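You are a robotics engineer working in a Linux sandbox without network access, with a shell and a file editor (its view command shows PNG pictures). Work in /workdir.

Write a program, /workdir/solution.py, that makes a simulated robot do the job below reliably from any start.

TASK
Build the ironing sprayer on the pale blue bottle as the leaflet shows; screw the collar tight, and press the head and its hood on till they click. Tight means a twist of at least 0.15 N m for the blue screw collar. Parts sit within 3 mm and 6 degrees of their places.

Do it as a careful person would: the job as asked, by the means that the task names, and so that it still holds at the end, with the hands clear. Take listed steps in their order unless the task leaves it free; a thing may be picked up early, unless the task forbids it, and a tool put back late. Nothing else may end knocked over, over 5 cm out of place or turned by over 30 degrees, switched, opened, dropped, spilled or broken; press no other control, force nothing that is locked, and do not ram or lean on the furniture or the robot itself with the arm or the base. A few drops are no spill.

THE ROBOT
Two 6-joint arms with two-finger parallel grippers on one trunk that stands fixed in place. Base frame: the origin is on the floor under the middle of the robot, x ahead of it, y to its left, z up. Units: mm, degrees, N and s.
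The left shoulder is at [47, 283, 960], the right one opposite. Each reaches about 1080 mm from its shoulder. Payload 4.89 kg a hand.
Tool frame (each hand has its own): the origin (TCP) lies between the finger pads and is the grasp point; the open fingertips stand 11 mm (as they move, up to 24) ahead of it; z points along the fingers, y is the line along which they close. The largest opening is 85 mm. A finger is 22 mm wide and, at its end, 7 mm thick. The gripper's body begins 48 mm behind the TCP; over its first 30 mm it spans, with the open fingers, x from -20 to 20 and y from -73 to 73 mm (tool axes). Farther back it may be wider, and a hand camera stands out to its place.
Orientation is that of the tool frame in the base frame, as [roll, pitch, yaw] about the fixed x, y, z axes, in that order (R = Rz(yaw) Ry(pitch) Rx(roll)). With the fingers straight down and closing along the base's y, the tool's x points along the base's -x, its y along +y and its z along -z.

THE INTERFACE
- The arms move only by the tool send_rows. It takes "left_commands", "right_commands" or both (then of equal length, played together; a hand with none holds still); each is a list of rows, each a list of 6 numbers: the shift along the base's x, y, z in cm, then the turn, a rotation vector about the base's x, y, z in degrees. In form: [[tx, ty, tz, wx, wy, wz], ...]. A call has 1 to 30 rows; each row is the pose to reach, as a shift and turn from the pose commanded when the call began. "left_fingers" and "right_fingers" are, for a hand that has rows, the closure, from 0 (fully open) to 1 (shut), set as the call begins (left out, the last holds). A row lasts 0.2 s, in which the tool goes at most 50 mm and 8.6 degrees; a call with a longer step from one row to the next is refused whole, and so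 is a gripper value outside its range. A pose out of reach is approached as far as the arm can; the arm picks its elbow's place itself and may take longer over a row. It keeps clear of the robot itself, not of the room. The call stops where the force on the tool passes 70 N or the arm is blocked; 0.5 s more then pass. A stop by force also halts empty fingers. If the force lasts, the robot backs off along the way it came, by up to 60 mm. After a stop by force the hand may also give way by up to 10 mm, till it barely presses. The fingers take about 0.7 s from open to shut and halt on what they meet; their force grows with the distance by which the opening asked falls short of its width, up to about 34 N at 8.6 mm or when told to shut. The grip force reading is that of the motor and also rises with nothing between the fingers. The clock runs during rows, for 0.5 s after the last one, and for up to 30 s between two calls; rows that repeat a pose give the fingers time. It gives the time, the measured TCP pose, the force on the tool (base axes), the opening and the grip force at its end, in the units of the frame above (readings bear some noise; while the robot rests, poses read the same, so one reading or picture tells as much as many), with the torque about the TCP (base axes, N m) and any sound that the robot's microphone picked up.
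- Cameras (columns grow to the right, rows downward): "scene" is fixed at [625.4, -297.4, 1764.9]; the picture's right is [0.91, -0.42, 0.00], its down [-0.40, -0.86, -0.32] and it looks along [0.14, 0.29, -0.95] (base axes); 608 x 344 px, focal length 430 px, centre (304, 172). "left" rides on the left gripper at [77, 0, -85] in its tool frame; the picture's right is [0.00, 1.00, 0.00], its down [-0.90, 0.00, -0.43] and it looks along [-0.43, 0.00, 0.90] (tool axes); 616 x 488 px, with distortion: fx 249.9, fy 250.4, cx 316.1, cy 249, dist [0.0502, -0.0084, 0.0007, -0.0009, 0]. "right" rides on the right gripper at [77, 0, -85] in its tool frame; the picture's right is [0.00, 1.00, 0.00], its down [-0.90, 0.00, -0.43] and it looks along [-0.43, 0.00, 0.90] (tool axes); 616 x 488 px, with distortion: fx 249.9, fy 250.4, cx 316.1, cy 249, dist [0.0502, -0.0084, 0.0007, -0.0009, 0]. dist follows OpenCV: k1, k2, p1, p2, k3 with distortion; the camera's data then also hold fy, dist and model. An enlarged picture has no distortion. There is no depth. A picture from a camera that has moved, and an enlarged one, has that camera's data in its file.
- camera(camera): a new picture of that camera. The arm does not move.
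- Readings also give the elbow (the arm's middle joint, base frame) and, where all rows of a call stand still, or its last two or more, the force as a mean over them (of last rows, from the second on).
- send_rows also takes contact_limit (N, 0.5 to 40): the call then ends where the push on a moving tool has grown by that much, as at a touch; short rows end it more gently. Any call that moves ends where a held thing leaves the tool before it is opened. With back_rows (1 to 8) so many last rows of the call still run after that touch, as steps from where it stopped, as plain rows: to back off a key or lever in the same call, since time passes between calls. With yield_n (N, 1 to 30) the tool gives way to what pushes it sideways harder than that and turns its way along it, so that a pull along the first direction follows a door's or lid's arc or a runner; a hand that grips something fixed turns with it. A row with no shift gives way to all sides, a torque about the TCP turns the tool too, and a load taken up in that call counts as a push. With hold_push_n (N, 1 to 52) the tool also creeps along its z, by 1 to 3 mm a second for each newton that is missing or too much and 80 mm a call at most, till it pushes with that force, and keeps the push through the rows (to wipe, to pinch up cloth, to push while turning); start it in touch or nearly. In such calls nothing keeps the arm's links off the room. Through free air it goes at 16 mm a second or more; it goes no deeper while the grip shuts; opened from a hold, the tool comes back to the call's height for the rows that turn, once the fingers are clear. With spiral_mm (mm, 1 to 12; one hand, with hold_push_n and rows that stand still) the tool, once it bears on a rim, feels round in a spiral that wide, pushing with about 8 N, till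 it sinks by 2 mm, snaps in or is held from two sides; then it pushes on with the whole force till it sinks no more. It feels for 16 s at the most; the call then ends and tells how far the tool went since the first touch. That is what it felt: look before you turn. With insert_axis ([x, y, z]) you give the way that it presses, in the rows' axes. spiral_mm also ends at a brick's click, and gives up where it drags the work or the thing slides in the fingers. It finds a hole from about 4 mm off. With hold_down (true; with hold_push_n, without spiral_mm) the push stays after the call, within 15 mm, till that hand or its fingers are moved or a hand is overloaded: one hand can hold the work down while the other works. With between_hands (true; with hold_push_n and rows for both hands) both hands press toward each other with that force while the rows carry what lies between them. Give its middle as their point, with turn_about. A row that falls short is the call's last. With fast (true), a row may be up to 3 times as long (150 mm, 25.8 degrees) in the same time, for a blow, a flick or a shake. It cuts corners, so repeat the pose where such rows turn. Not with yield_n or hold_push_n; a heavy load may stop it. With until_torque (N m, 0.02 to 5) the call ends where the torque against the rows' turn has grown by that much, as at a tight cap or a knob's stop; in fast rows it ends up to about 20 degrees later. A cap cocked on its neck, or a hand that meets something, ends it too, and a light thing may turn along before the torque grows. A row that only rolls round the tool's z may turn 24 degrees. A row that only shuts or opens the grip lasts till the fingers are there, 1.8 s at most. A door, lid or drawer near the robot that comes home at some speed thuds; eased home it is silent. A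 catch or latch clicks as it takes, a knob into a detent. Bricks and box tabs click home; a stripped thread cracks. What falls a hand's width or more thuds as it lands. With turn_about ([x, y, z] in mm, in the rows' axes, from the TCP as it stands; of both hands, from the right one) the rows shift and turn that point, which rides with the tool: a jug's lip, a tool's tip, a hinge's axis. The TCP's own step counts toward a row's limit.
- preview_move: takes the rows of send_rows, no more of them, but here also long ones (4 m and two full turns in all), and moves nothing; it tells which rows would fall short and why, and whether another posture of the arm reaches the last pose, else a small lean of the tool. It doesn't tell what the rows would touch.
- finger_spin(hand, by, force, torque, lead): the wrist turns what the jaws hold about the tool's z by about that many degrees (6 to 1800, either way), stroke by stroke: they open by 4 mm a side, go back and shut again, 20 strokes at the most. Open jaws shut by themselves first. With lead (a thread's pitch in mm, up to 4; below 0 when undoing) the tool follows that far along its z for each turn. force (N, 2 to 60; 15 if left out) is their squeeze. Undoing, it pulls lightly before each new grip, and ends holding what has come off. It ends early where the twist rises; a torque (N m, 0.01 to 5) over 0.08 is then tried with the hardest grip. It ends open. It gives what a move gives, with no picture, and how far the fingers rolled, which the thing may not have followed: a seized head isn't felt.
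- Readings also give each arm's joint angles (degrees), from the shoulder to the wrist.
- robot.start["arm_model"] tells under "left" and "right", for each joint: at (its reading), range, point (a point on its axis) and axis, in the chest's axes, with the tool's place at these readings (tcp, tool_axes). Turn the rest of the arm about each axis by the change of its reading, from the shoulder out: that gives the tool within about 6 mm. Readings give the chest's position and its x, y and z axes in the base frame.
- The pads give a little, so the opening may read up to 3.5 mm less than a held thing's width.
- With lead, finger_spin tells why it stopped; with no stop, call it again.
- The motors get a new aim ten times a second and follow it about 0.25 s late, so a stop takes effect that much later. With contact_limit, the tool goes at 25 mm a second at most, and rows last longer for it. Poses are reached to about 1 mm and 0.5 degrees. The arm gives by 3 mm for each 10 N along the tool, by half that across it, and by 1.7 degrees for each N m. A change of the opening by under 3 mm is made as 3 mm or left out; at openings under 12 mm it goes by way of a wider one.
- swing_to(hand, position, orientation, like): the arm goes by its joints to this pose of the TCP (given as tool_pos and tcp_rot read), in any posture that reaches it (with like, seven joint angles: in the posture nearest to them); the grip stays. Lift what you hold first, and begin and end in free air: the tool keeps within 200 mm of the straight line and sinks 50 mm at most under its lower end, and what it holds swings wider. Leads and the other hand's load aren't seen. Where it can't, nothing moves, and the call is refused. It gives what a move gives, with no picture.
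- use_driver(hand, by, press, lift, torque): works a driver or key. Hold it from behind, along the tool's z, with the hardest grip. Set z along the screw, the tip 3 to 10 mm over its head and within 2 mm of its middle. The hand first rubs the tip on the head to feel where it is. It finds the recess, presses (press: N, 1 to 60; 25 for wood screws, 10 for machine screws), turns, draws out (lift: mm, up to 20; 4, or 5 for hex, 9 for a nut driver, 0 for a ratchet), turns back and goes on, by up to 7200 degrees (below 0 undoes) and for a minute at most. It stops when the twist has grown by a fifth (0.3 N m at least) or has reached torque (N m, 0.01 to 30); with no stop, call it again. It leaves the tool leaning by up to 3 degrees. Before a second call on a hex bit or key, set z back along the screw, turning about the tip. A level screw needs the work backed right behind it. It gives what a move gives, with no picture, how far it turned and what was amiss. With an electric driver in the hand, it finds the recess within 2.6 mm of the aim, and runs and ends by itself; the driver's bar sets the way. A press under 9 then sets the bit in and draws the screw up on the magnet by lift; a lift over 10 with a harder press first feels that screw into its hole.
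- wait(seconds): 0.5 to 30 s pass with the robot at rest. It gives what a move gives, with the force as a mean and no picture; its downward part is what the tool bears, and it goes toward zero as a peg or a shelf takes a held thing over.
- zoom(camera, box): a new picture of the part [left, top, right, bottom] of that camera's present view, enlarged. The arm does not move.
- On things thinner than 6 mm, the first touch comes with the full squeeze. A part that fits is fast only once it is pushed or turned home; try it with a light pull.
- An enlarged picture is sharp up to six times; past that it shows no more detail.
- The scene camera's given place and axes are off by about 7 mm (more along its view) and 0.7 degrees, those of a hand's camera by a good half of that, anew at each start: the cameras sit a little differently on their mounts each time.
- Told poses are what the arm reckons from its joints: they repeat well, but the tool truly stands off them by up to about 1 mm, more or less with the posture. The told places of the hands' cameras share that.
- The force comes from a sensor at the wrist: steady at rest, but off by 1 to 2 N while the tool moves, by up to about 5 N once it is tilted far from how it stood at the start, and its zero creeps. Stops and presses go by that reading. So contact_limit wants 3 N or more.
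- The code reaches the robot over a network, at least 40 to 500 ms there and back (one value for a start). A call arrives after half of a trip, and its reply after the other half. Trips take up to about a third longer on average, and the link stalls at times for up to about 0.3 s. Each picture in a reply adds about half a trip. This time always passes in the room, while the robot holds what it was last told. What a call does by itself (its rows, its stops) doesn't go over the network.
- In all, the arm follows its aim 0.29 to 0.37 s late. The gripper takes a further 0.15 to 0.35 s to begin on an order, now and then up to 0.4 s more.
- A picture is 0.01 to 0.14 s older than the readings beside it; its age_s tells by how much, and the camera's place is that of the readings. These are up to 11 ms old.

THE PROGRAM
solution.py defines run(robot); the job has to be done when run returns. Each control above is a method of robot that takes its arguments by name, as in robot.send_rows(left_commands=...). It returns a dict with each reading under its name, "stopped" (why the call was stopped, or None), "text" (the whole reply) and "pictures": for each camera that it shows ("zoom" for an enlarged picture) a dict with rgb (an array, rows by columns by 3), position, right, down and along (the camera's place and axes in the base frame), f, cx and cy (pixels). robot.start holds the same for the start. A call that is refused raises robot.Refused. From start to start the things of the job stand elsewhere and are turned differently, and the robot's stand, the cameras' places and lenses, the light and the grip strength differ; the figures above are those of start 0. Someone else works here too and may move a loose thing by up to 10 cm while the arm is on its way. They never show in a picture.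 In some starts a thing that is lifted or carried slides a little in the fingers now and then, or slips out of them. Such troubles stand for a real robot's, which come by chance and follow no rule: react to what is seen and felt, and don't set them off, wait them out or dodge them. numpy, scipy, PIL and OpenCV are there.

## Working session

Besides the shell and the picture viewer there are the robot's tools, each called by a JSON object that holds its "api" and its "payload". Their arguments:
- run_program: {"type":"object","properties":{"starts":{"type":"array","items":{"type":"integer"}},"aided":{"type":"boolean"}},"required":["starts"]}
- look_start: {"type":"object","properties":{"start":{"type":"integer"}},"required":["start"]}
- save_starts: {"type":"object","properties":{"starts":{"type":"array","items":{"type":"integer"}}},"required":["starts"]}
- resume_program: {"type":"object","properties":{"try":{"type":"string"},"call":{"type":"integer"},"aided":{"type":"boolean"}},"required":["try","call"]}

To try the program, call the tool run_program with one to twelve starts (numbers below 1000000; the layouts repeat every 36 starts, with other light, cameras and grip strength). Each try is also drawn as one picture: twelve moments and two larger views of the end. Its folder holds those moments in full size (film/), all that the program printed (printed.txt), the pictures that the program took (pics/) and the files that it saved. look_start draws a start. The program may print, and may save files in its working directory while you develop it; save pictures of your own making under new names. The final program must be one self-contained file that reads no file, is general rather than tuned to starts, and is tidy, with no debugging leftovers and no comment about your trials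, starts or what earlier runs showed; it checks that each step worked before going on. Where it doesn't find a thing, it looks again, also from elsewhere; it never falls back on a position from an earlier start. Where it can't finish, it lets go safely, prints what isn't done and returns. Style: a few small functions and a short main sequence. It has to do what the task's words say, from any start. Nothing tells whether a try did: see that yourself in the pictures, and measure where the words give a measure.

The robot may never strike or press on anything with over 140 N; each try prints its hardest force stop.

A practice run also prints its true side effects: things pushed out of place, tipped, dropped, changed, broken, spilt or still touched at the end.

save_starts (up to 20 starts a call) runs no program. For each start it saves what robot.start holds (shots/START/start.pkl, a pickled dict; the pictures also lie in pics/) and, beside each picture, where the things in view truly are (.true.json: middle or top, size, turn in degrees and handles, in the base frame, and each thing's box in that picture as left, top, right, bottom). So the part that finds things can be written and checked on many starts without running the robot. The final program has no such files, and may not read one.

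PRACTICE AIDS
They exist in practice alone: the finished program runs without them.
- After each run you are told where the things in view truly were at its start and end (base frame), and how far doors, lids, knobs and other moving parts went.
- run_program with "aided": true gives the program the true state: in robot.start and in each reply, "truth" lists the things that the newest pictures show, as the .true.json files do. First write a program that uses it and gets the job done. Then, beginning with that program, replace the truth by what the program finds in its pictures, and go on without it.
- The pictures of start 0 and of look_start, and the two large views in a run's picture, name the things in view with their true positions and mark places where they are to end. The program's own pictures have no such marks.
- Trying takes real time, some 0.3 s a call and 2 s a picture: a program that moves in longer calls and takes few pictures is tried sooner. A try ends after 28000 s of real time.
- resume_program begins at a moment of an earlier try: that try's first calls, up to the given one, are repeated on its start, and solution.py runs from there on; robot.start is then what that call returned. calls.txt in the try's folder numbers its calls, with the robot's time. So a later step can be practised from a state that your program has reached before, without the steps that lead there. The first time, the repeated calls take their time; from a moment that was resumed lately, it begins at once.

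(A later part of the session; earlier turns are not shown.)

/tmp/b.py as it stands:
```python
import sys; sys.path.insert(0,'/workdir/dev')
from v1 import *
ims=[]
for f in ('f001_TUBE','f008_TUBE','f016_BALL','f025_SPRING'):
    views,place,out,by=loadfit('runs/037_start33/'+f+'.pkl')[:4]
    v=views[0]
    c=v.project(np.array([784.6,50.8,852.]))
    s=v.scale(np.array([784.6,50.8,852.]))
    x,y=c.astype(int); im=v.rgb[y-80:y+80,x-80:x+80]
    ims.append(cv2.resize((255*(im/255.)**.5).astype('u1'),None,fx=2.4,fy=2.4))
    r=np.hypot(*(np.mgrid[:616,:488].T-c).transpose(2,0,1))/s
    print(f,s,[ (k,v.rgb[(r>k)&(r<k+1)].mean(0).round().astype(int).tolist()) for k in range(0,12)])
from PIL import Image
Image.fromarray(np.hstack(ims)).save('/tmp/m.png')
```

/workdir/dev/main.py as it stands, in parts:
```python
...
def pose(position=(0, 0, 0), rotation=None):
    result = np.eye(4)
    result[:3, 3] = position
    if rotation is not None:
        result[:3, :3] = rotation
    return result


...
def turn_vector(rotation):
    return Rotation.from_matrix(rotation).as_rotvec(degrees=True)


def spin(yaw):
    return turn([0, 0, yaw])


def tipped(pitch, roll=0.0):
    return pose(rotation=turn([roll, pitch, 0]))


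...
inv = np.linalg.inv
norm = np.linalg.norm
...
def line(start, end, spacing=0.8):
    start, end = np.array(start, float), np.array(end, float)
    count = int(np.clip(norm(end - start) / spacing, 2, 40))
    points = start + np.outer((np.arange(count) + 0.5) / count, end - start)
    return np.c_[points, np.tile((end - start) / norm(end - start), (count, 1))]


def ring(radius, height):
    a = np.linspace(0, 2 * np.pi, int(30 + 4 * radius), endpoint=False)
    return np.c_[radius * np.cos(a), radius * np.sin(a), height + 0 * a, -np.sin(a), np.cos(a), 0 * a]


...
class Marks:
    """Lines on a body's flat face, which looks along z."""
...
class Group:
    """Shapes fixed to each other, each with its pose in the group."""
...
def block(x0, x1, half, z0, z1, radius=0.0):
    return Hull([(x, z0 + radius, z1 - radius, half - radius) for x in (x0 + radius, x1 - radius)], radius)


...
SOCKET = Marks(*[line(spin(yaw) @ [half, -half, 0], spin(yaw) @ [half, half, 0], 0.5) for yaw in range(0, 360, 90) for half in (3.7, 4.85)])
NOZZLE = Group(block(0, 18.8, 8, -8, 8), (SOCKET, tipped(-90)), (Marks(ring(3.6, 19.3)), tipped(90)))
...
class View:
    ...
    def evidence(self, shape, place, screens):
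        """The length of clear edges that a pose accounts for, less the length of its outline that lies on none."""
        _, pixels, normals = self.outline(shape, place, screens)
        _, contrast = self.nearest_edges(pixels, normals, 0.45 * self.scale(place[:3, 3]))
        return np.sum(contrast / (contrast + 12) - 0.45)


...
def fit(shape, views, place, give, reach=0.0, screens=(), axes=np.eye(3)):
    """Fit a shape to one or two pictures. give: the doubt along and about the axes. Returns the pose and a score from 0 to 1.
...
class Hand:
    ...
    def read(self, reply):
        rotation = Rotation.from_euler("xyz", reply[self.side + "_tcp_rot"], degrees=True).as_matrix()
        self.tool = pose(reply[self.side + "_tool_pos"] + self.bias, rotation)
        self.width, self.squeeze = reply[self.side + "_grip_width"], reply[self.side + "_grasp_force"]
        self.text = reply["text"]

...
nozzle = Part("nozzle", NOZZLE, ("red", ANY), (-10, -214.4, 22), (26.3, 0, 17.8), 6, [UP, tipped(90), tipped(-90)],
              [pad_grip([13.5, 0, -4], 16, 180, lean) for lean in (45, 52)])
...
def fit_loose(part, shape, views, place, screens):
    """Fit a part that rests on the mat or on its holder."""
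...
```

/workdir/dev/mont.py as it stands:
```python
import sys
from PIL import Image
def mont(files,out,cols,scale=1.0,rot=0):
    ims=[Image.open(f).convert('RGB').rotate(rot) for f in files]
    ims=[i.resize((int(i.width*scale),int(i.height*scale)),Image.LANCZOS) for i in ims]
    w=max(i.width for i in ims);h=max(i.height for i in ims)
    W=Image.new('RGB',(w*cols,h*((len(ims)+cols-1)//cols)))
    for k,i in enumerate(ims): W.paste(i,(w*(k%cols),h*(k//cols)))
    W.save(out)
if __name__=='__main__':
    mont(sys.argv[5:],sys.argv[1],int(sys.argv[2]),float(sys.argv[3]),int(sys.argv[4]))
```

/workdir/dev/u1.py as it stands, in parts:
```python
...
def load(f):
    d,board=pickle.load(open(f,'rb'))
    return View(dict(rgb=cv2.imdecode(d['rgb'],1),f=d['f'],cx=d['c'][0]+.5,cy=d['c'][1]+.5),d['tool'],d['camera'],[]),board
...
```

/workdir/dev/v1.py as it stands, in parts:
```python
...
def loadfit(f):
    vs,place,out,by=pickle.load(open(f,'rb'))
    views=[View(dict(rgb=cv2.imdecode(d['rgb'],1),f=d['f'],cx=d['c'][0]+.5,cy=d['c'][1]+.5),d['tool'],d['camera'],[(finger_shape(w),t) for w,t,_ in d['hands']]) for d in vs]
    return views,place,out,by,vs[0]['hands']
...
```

View /tmp/m.png

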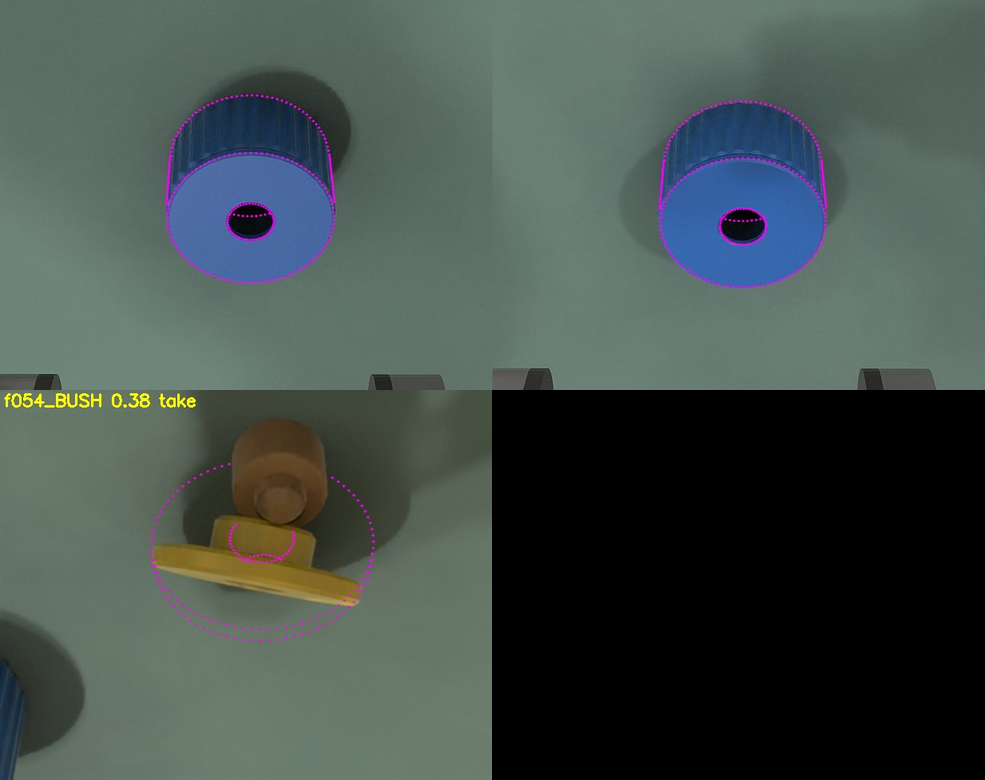

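```bash
cd /workdir; grep -n 'T red spray\|inspect nozzle\|take c6[0-9][0-9]' runs/051_start101/log.txt | sed -n '6,16p' | cut -c1-150; ls runs/051_start101 | grep -n 'inspect.jpg\|NOZZLE.jpg' | tail -8; grep 'measure_held c6[56]' runs/051_start101/log.txt | cut -c1-120
```

```text
205:  f071_NOZZLE take c600: [ 924.59 -213.55  785.19] d=[-1.16  1.18  0.  ] up=[0. 0.] yaw=89.8 s=1.00
208:   T red spray nozzle [917.0, -174.0, 770.0] 74.0 90 [762.0, 778.0]
216:   T red spray nozzle [917.0, -174.0, 770.0] 74.0 90 [762.0, 778.0]
221:  inspect nozzle n=12 [ 913.66 -182.28  771.3 ] up=[0. 0. 1.] yaw=73 s=1.00
222:   T red spray nozzle [917.0, -174.0, 770.0] 74.0 90 [762.0, 778.0]
224:  f074_NOZZLE take c639: [ 914.01 -181.85  771.3 ] d=[0.35 0.43 0.  ] up=[0. 0.] yaw=73.9 s=0.99
302:   T red spray nozzle [887.0, -1.0, 1068.0] -114.0 90 [1056.0, 1080.0]
367:   T red spray nozzle [793.0, -190.0, 770.0] 41.0 90 [762.0, 778.0]
372:  inspect nozzle n=10 [ 799.75 -183.91  771.4 ] up=[0. 0. 1.] yaw=-138 s=1.00
373:   T red spray nozzle [793.0, -190.0, 770.0] 41.0 90 [762.0, 778.0]
384:  inspect nozzle n=10 [ 789.38 -202.47  771.23] up=[0. 0. 1.] yaw=-240 s=1.00
292:f146_inspect.jpg
294:f147_NOZZLE.jpg
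296:f148_NOZZLE.jpg
298:f149_NOZZLE.jpg
300:f150_NOZZLE.jpg
302:f151_NOZZLE.jpg
304:f152_inspect.jpg
306:f153_NOZZLE.jpg
  f076_grp measure_held c656: d=[ 0.74 -0.81 -0.83] r=[-0.29  0.44  0.29] s=0.80
  f077_grp measure_held c656: d=[-0.22 -0.76  0.37] r=[-0.2   0.4   0.24] s=0.68
  f078_grp measure_held c656: d=[-0.01 -0.78 -1.93] r=[-0.25 -1.76  0.26] s=0.58
  f079_grp measure_held c656: d=[-0.44  0.12  0.57] r=[-0.18  1.57  0.15] s=0.43
  f080_grp measure_held c656: d=[-3.99  0.05  3.51] r=[-0.22  0.8   0.35] s=0.53
  f082_grp measure_held c662: d=[ 0.14 -0.06 -0.2 ] r=[ 0.07 -0.63 -0.05] s=0.79
  f083_grp measure_held c662: d=[-0.56 -0.02  0.49] r=[-0.07  0.48  0.01] s=0.78
  f084_grp measure_held c662: d=[ 0.77 -0.03 -0.68] r=[ 0.07  0.22 -0.09] s=0.67
  f085_grp measure_held c662: d=[ 2.13 -0.33 -1.62] r=[-0.16  0.47  0.07] s=0.45
  f086_grp measure_held c662: d=[ 1.51 -0.17 -3.46] r=[ 0.05 -0.26 -0.09] s=0.66
```

```bash
cd /workdir; R=runs/051_start101; ls $R/f07[2-6]*.jpg; python dev/mont.py /tmp/m.png 2 0.7 0 $R/f071_NOZZLE.jpg $R/f074_NOZZLE.jpg $R/f073_inspect.jpg $R/f076_grp.jpg $R/f082_grp.jpg runs/051_start87/f054_inspect.jpg; grep -h 'T red spray' runs/050_start72/log.txt | sed -n '1p;$p'; for r in runs/051_*; do grep -q 'DROP nozzle' $r/log.txt && { echo $r; sed -n '/DROP nozzle/,$p' $r/log.txt | grep 'T red\|@@' | uniq | head -8; }; done
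```

```text
runs/051_start101/f072_grp.jpg
runs/051_start101/f073_inspect.jpg
runs/051_start101/f074_NOZZLE.jpg
runs/051_start101/f075_grp.jpg
runs/051_start101/f076_grp.jpg
   T red spray nozzle [825.0, -205.0, 784.0] -90.0 0 [776.0, 792.0]
   T red spray nozzle [835.0, 37.0, 931.0] -91.0 1 [923.0, 939.0]
runs/051_start101
@@ DROP nozzle row 3/14 at [ -11.15 -213.24  126.77]
   T red spray nozzle [917.0, -174.0, 770.0] 74.0 90 [762.0, 778.0]
@@ trouble dropped on purpose
   T red spray nozzle [917.0, -174.0, 770.0] 74.0 90 [762.0, 778.0]
@@ trouble the nozzle does not go onto the nose
   T red spray nozzle [887.0, -1.0, 1068.0] -114.0 90 [1056.0, 1080.0]
@@ trouble the nozzle does not go onto the nose
   T red spray nozzle [793.0, -190.0, 770.0] 41.0 90 [762.0, 778.0]
runs/051_start102
@@ DROP nozzle row 4/12 at [  -7.45 -213.22  157.01]
   T red spray nozzle [868.0, -15.0, 770.0] 90.0 90 [762.0, 778.0]
@@ trouble dropped on purpose
   T red spray nozzle [868.0, -15.0, 770.0] 90.0 90 [762.0, 778.0]
   T red spray nozzle [683.0, -45.0, 770.0] 119.0 90 [762.0, 778.0]
@@ OK slide on the nozzle after 1 c742
   T red spray nozzle [855.0, 184.0, 928.0] -118.0 89 [920.0, 937.0]
   T red spray nozzle [836.0, 186.0, 931.0] -91.0 90 [923.0, 939.0]
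runs/051_start105
@@ DROP nozzle row 4/12 at [  -9.66 -213.64  156.96]
   T red spray nozzle [754.0, -99.0, 770.0] 175.0 180 [762.0, 778.0]
@@ trouble dropped on purpose
   T red spray nozzle [754.0, -99.0, 770.0] 175.0 180 [762.0, 778.0]
   T red spray nozzle [634.0, -145.0, 770.0] -72.0 180 [762.0, 778.0]
@@ OK slide on the nozzle after 1 c813
   T red spray nozzle [786.0, 88.0, 930.0] -92.0 178 [921.0, 938.0]
   T red spray nozzle [786.0, 88.0, 930.0] -91.0 178 [921.0, 938.0]
runs/051_start84
@@ DROP nozzle row 3/13 at [  -9.7  -214.71  126.39]
   T red spray nozzle [875.0, -54.0, 784.0] -89.0 0 [776.0, 792.0]
@@ trouble dropped on purpose
   T red spray nozzle [875.0, -54.0, 784.0] -89.0 0 [776.0, 792.0]
@@ OK slide on the nozzle after 1 c613
   T red spray nozzle [910.0, 178.0, 929.0] -133.0 3 [921.0, 938.0]
@@ DROP hood row 7/16 at [ -48.89 -307.39  211.03]
@@ trouble dropped on purpose
runs/051_start89
@@ DROP nozzle row 8/14 at [ -14.79 -159.94  218.34]
   T red spray nozzle [916.0, -33.0, 770.0] 98.0 0 [762.0, 778.0]
@@ trouble dropped on purpose
   T red spray nozzle [916.0, -33.0, 770.0] 98.0 0 [762.0, 778.0]
   T red spray nozzle [786.0, -146.0, 770.0] 107.0 0 [762.0, 778.0]
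@@ OK slide on the nozzle after 1 c769
   T red spray nozzle [963.0, 74.0, 931.0] -140.0 0 [923.0, 939.0]
@@ DROP hood row 2/16 at [-150.49 -195.17   77.32]
runs/051_start90
@@ DROP nozzle row 6/13 at [ -11.07 -214.45  216.53]
   T red spray nozzle [896.0, -76.0, 770.0] 174.0 90 [762.0, 778.0]
@@ trouble dropped on purpose
   T red spray nozzle [896.0, -76.0, 770.0] 174.0 90 [762.0, 778.0]
   T red spray nozzle [841.0, -170.0, 770.0] 120.0 90 [762.0, 778.0]
@@ OK slide on the nozzle after 1 c743
   T red spray nozzle [910.0, 127.0, 929.0] -133.0 90 [921.0, 938.0]
@@ trouble the hood is not where it was seen
runs/051_start97
@@ DROP nozzle row 5/13 at [ -10.46 -213.82  186.71]
   T red spray nozzle [835.0, -133.0, 771.0] -174.0 90 [762.0, 781.0]
@@ trouble dropped on purpose
   T red spray nozzle [835.0, -133.0, 771.0] -174.0 90 [762.0, 781.0]
   T red spray nozzle [686.0, -145.0, 771.0] 176.0 90 [762.0, 781.0]
   T red spray nozzle [684.0, -145.0, 770.0] -24.0 0 [762.0, 778.0]
@@ OK slide on the nozzle after 1 c740
   T red spray nozzle [835.0, 88.0, 930.0] -90.0 3 [921.0, 938.0]
```

View /tmp/m.png

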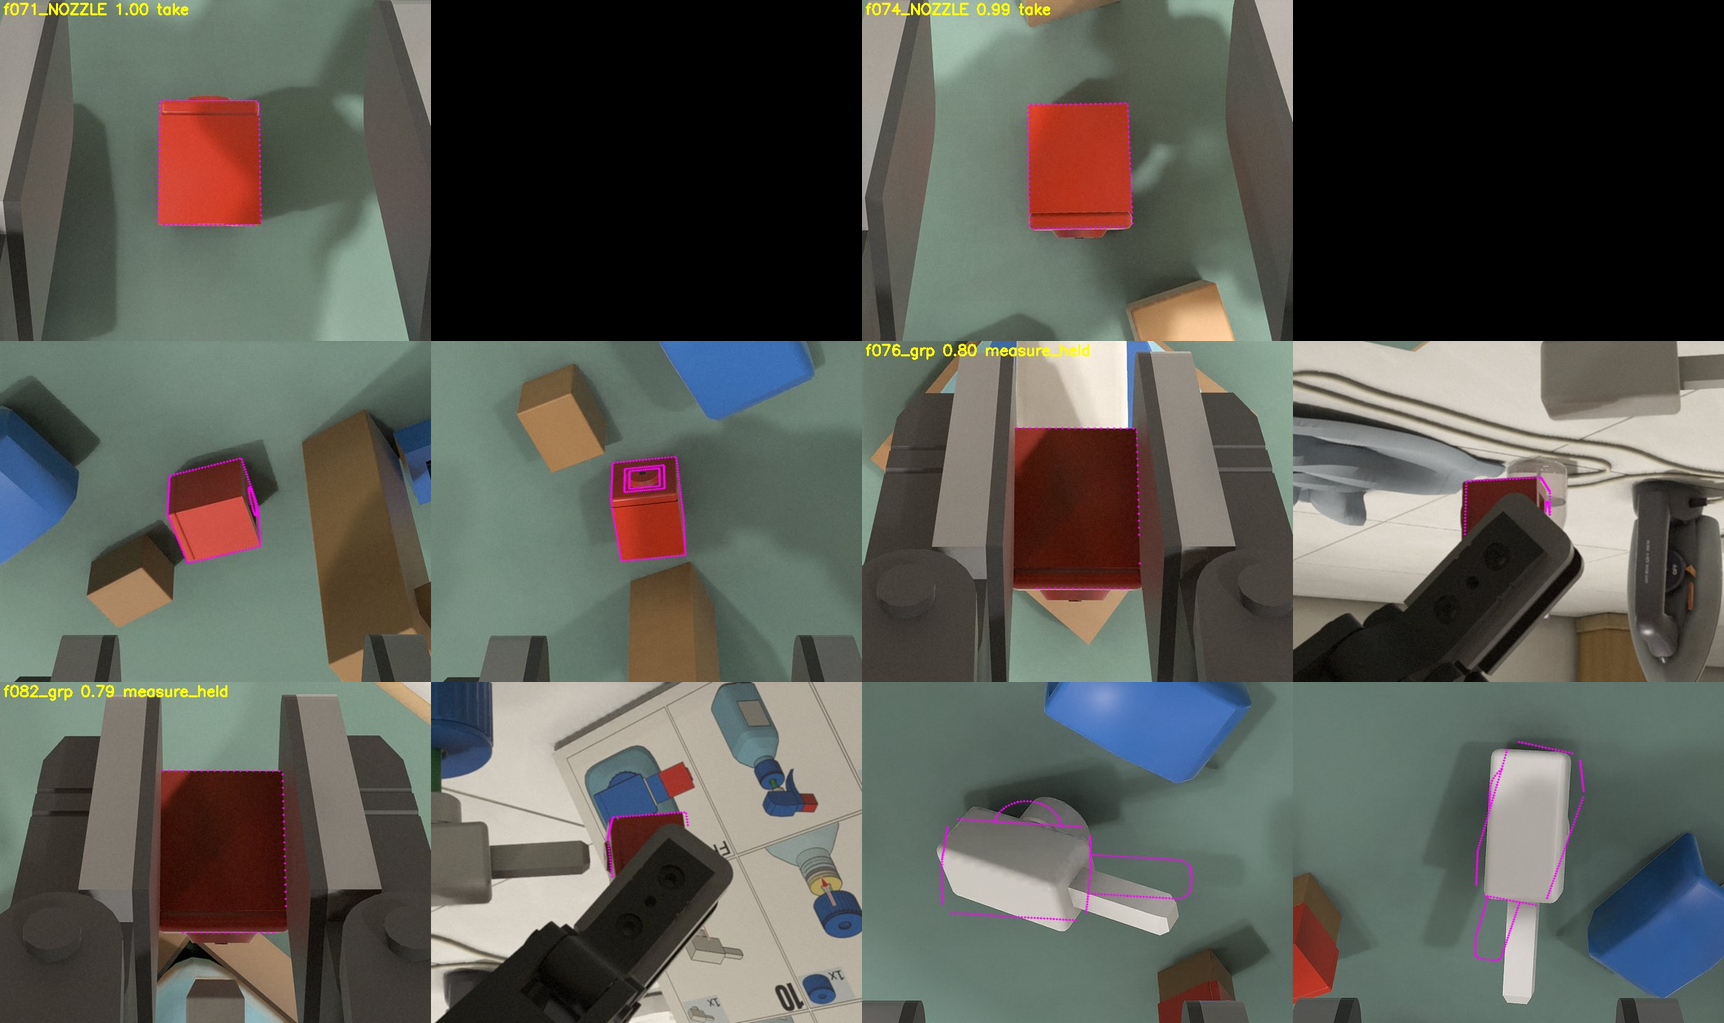

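```bash
cd /workdir; cp dev/a.py dev/a_v4.py; cp dev/b.py dev/b_v4.py; cat dev/u1.py dev/u2.py dev/u3.py; python - <<'E'
from PIL import Image
import pickle,cv2,numpy as np
ims=[]
for f,k in (('f074_NOZZLE',0),('f073_inspect',1),('f073_inspect',0),('f071_NOZZLE',0)):
    d=pickle.load(open(f'/workdir/runs/051_start101/{f}.pkl','rb'))[0][k]; im=cv2.imdecode(d['rgb'],1)[110:380,180:440]
    ims.append(cv2.resize((255*(im/255.)**.7).astype('u1'),None,fx=1.7,fy=1.7,interpolation=cv2.INTER_CUBIC))
Image.fromarray(np.hstack(ims)).save('/tmp/m.png')
E
```

```text
import sys; sys.path.insert(0,'dev'); sys.path.insert(0,'.')
from main import *
import main, pickle, glob, time
from lay import truth
np.set_printoptions(precision=1,suppress=True,linewidth=170)
NAMES={'seal':'black neck seal','barrel':'white pump barrel','dip tube':'long dip tube','ball':'steel valve ball','spring':'steel return spring','piston':'green pump piston','bush':'yellow guide bush','collar':'blue screw collar','head':'white spray head','trigger':'blue trigger','nozzle':'red spray nozzle','hood':'blue head hood'}
def load(f):
    d,board=pickle.load(open(f,'rb'))
    return View(dict(rgb=cv2.imdecode(d['rgb'],1),f=d['f'],cx=d['c'][0]+.5,cy=d['c'][1]+.5),d['tool'],d['camera'],[]),board
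if __name__=='__main__':
  res={p.name:[[],[]] for p in PARTS}
  for d in sorted(glob.glob('runs/028_start*')):
    s=int(d.split('start')[1]); T=truth(s)
    for f in sorted(glob.glob(d+'/survey*.pkl')):
        v,board=load(f); seen=sightings(v,PARTS,board)
        for p in PARTS:
            c=np.array(T[NAMES[p.name]]['centre'] if NAMES[p.name] in T else apply(board@p.stand,p.middle))
            r=seen.get(p,[])
            ok=[(m,q) for m,q in r if norm(apply(q,p.middle)[:2]-c[:2])<10]
            bad=[(m,q) for m,q in r if norm(apply(q,p.middle)[:2]-c[:2])>=10]
            px=v.project(c)
            if (px>5).all() and (px<[611,483]).all(): res[p.name][0].append(f'{ok[0][0]:.2f}x{len(ok)}' if ok else f'MISS{s}')
            if bad and bad[0][0]>.55: res[p.name][1].append(f'{s}:{bad[0][0]:.2f}{(inv(board)@bad[0][1])[:2,3].round().astype(int).tolist()}'.replace(' ',''))
  for k,(a,b) in res.items(): print(k,*a); print('    false',*b)
import sys; sys.path.insert(0,'dev'); sys.path.insert(0,'.')
from u1 import *
class Fake: start=pickle.load(open('shots/0/start.pkl','rb'))
def make(s):
    T=truth(s); b=Bench(Fake)
    B=np.array(T['yellow guide bush']['centre'])+[120,110,0] if 'yellow guide bush' in T else np.array(T['white spray head']['centre'])+[120,259,0]
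    b.board=pose([B[0],B[1],762]); b.left.elbow_room=B[1]+490
    for p in PARTS:
        if p in (barrel,spring,piston,collar,hood):
            t=T[NAMES[p.name]]; b.places[p]=pose([*t['centre'][:2],762],spin(0 if p.round else t['yaw']+180))
        else: b.places[p]=b.board@p.stand
    for h in b.hands: h.travel=h.glide=h.open_to=h.move=lambda *a,**k:None
    return b
OUT=[]
class Stop(Exception): pass
def fake_take(b,p,h,g,place):
    k=[k for k,x in enumerate(p.grips) if x is g]
    OUT.append(f'{h.side[0].upper()}{k[0] if k else "s" if g.askew else "p"}w{g.width:.0f}l{tilt(place@g.tool@tipped(180)):.0f}r{b.ground(p).room(place@g.tool,gripper_points(g.width))}')
    if k: raise Stop
    h.part=p
def fake_down(b,h,place):
    p=h.part; rest=min(p.rests,key=lambda r:norm(r[2,:3]-place[2,:3]))
    fall=place[2,3]-762-rest[2,3]
    if fall>.5: OUT[-1]+=f'd{fall:.0f}'
    OUT[-1]+=f'@{[k for k,r in enumerate(p.rests) if r is rest][0]}'
    place=raised(place,-fall)
    if p in(seal,bush) and 70<tilt(rest)<85: place=pose([*place[:2,3],762])@p.rests[0]
    b.places[p]=place; h.part=None
main.take=fake_take; main.set_down=fake_down; main.find=main.set_straight=lambda *a:None
def plan(b,p):
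    OUT.clear(); step=[s for s in STEPS if s.part is p][0]
    try: step.action(b,p)
    except Stop: pass
    except Trouble as e: OUT.append('FAIL'+str((inv(b.board)@b.places[p]@pose(p.middle))[:2,3].round().astype(int).tolist()).replace(' ','')+f'y{heading(b.places[p][:3,1] if abs(b.places[p][2,1])<.5 else b.places[p][:3,0]):.0f}')
    return '>'.join(OUT)
def mount(b,p): b.done+=[s for s in STEPS if s.part is p]; b.places[p]=b.seat(p)
if __name__=='__main__':
    rng=np.random.default_rng(1); only=sys.argv[1]
    for s in map(int,sys.argv[2:]):
        b=make(s)
        for p in PARTS:
            home=b.places[p]; out=f'{s} {p.name}:'; t=time.time()
            if only=='all' or p.name[-3:] in only:
              for i,rest in enumerate(p.rests):
                for rep in range(0 if p in(seal,bush) and 70<tilt(rest)<85 else 2):
                    for _ in range(100):
                        q=pose([*(home[:2,3]+rng.uniform()*(b.board-home)[:2,3]+rng.normal(0,35,2)),762],spin(rng.uniform(0,360)))@rest
                        b.places[p]=q
                        if b.ground(p).room(raised(q,3),p.cloud)>=3 and not b.on_stand(p): break
                    out+=f' [{i}]'+plan(b,p)
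              print(out,f'{time.time()-t:.0f}s',flush=True)
            mount(b,p)
from u2 import *
rng=np.random.default_rng(2)
for s in map(int,sys.argv[1:]):
    b=make(s)
    for p in PARTS:
        home=b.places[p]; out=[]; n=0; sk=0; tight=0; t=time.time()
        for rep in range(24):
            i=rng.integers(len(p.rests)); rest=p.rests[i]
            if p in(seal,bush) and 70<tilt(rest)<85: i=0; rest=p.rests[0]
            for _ in range(100):
                c=home[:2,3]+rng.choice([0,rng.uniform(),.8,1])*(b.board-home)[:2,3]+rng.normal(0,40,2)
                q=pose([*c,762],spin(rng.uniform(0,360)))@rest; b.places[p]=q
                if b.ground(p).room(raised(q,3),p.cloud)>=1 and not b.on_stand(p) and (c-b.board[:2,3])[0]<115: break
            g=b.ground(p); best=None
            for o in grip_options(g,p.alike(q)[::4],tippings(b,p,i,i)):
                if best is None or o.merit>best.merit: best=o
                if o.room>2 and not o.grip.askew: break
            if best is None: out.append(f'{i}'+str((inv(b.board)@q@pose(p.middle))[:2,3].round().astype(int).tolist()).replace(' ',''))
            else: sk+=best.grip.askew; tight+=best.room<2
        print(s,p.name,f'skew {sk} tight {tight} fail {len(out)}',*out,f'{time.time()-t:.0f}s',flush=True); mount(b,p)
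```

View /tmp/m.png

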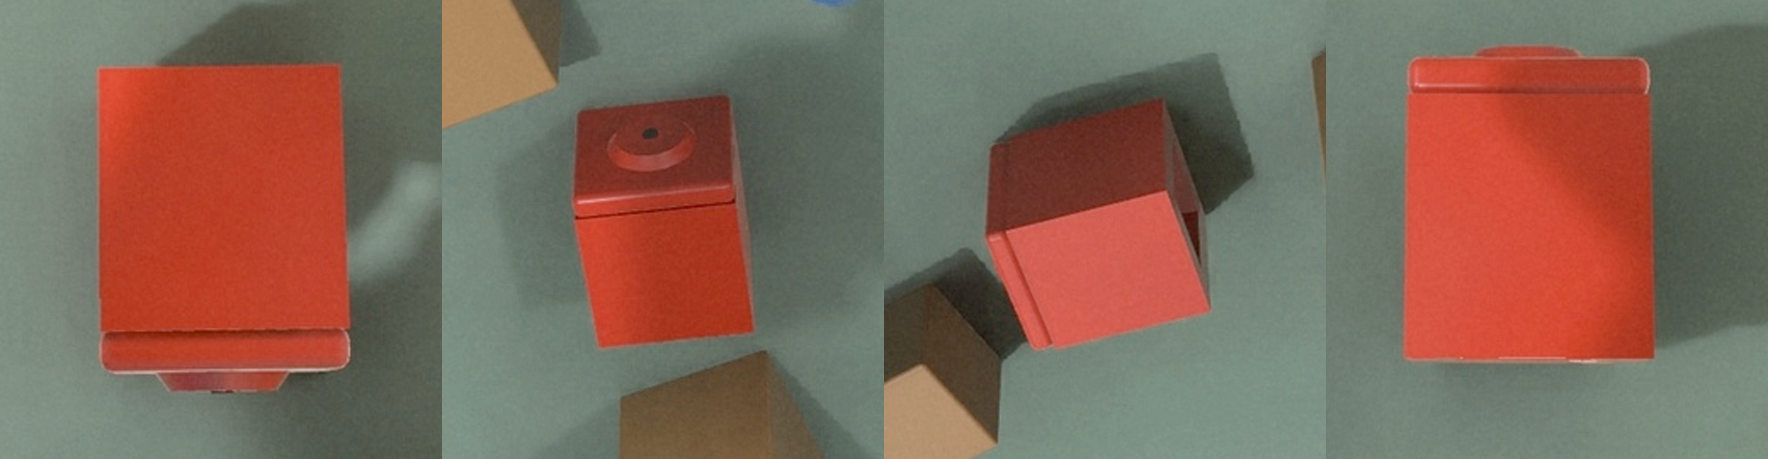

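```bash
cd /workdir; cat > dev/v7.py <<'E'
exec(open('dev/v1.py').read())
import re
SEAM=Marks(line([16.3,-7.5,8],[16.3,7.5,8],0.5))
N2=Group(block(0, 18.8, 8, -8, 8), (SOCKET, tipped(-90)), (Marks(ring(3.6, 19.3)), tipped(90)),*[(SEAM,tipped(0,r)) for r in range(0,360,90)])
N3=Group(block(0, 18.8, 8, -8, 8), (SOCKET, tipped(-90)), (Marks(ring(3.6, 19.8),ring(4.6,18.8),ring(.8,19.8)[::3]), tipped(90)),*[(SEAM,tipped(0,r)) for r in range(0,360,90)])
N4=Group(block(0, 18.8, 8, -8, 8), (SOCKET, tipped(-90)), (Marks(ring(3.6, 19.8),ring(4.6,18.8)), tipped(90)),*[(SEAM,tipped(0,r)) for r in range(0,360,90)])
for f in sorted(glob.glob('runs/0[345]*/f*_inspect.pkl')):
    vs,places,place,name=pickle.load(open(f,'rb'))
    if name!='nozzle': continue
    views,*_=loadfit(f)
    m=pose(nozzle.middle); flip=place@m@pose(rotation=spin(180))@inv(m) if abs(place[2,0])<.5 else place@m@tipped(180)@inv(m)
    out=[]
    for S in (NOZZLE,N2,N3,N4):
        e=[]
        for q in (place,flip):
            q,s=fit_loose(nozzle,S,views,q,[]); e.append(sum(v.evidence(S,q,[]) for v in views))
        out.append(f'{e[0]:5.0f}/{e[1]:4.0f}')
    has=any(norm(turn_vector(p[:3,:3]@flip[:3,:3].T))<12 for p in places)
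    print(f[5:-12],f'n={len(places)} upx={place[2,0]:.0f} flipin={has}',*out)
E
python dev/v7.py
```

```text
051_start101/f073 n=12 upx=0 flipin=True    66/  66    43/  79    56/  95    53/  94
051_start101/f146 n=10 upx=0 flipin=True    83/  71    99/  43   111/  43   114/  43
051_start101/f152 n=10 upx=0 flipin=True   113/  83   126/  51   146/  61   144/  63
051_start102/f079 n=12 upx=0 flipin=True    81/  74    95/  53   117/  53   111/  53
051_start102/f081 n=10 upx=0 flipin=True   119/  99   145/  68   169/  79   165/  80
051_start105/f126 n=12 upx=0 flipin=True   116/  94   132/  76   132/  77   132/  75
051_start105/f128 n=9 upx=0 flipin=True   129/ 104   148/  73   166/  94   162/  92
051_start89/f100 n=12 upx=0 flipin=True    91/  67   101/  31   112/  25   107/  29
051_start89/f102 n=10 upx=0 flipin=True   109/  90   132/  48   144/  70   140/  70
051_start90/f078 n=11 upx=0 flipin=True   134/ 103   158/  92   158/  96   158/  95
051_start90/f080 n=12 upx=0 flipin=True   144/ 123   180/  98   201/ 114   196/ 115
051_start97/f101 n=10 upx=1 flipin=True    39/  11    54/ -18    63/ -18    61/ -18
051_start97/f103 n=12 upx=1 flipin=True    57/  28    71/   2    86/   2    79/   2
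051_start97/f105 n=12 upx=0 flipin=True    59/  53    69/  31    81/  31    79/  31
```

```bash
cd /workdir; cat > dev/v8.py <<'E'
exec(open('dev/v1.py').read())
SEAM=Marks(line([16.3,-7.5,8],[16.3,7.5,8],0.5))
for f in sorted(glob.glob('runs/050*/f*_NOZZLE.pkl')):
    views,place,out,by,_=loadfit(f)
    if by!='take': continue
    q,s=fit(SEAM,views,out,[1,0,0,0,0,0],0,(),out[:3,:3]); print(round((inv(out)@q)[0,3],2),round(s,2),end=' | ')
E
python dev/v8.py
```

```text
0.21 1.0 | 0.17 1.0 | 0.14 1.0 | 0.24 1.0 | 0.55 0.97 | 0.09 1.0 | 0.24 1.0 | 0.19 1.0 | 0.61 1.0 | 0.6 1.0 | 0.61 1.0 | -0.15 0.06 | 0.63 1.0 | 0.18 0.98 | 0.59 1.0 | 
```

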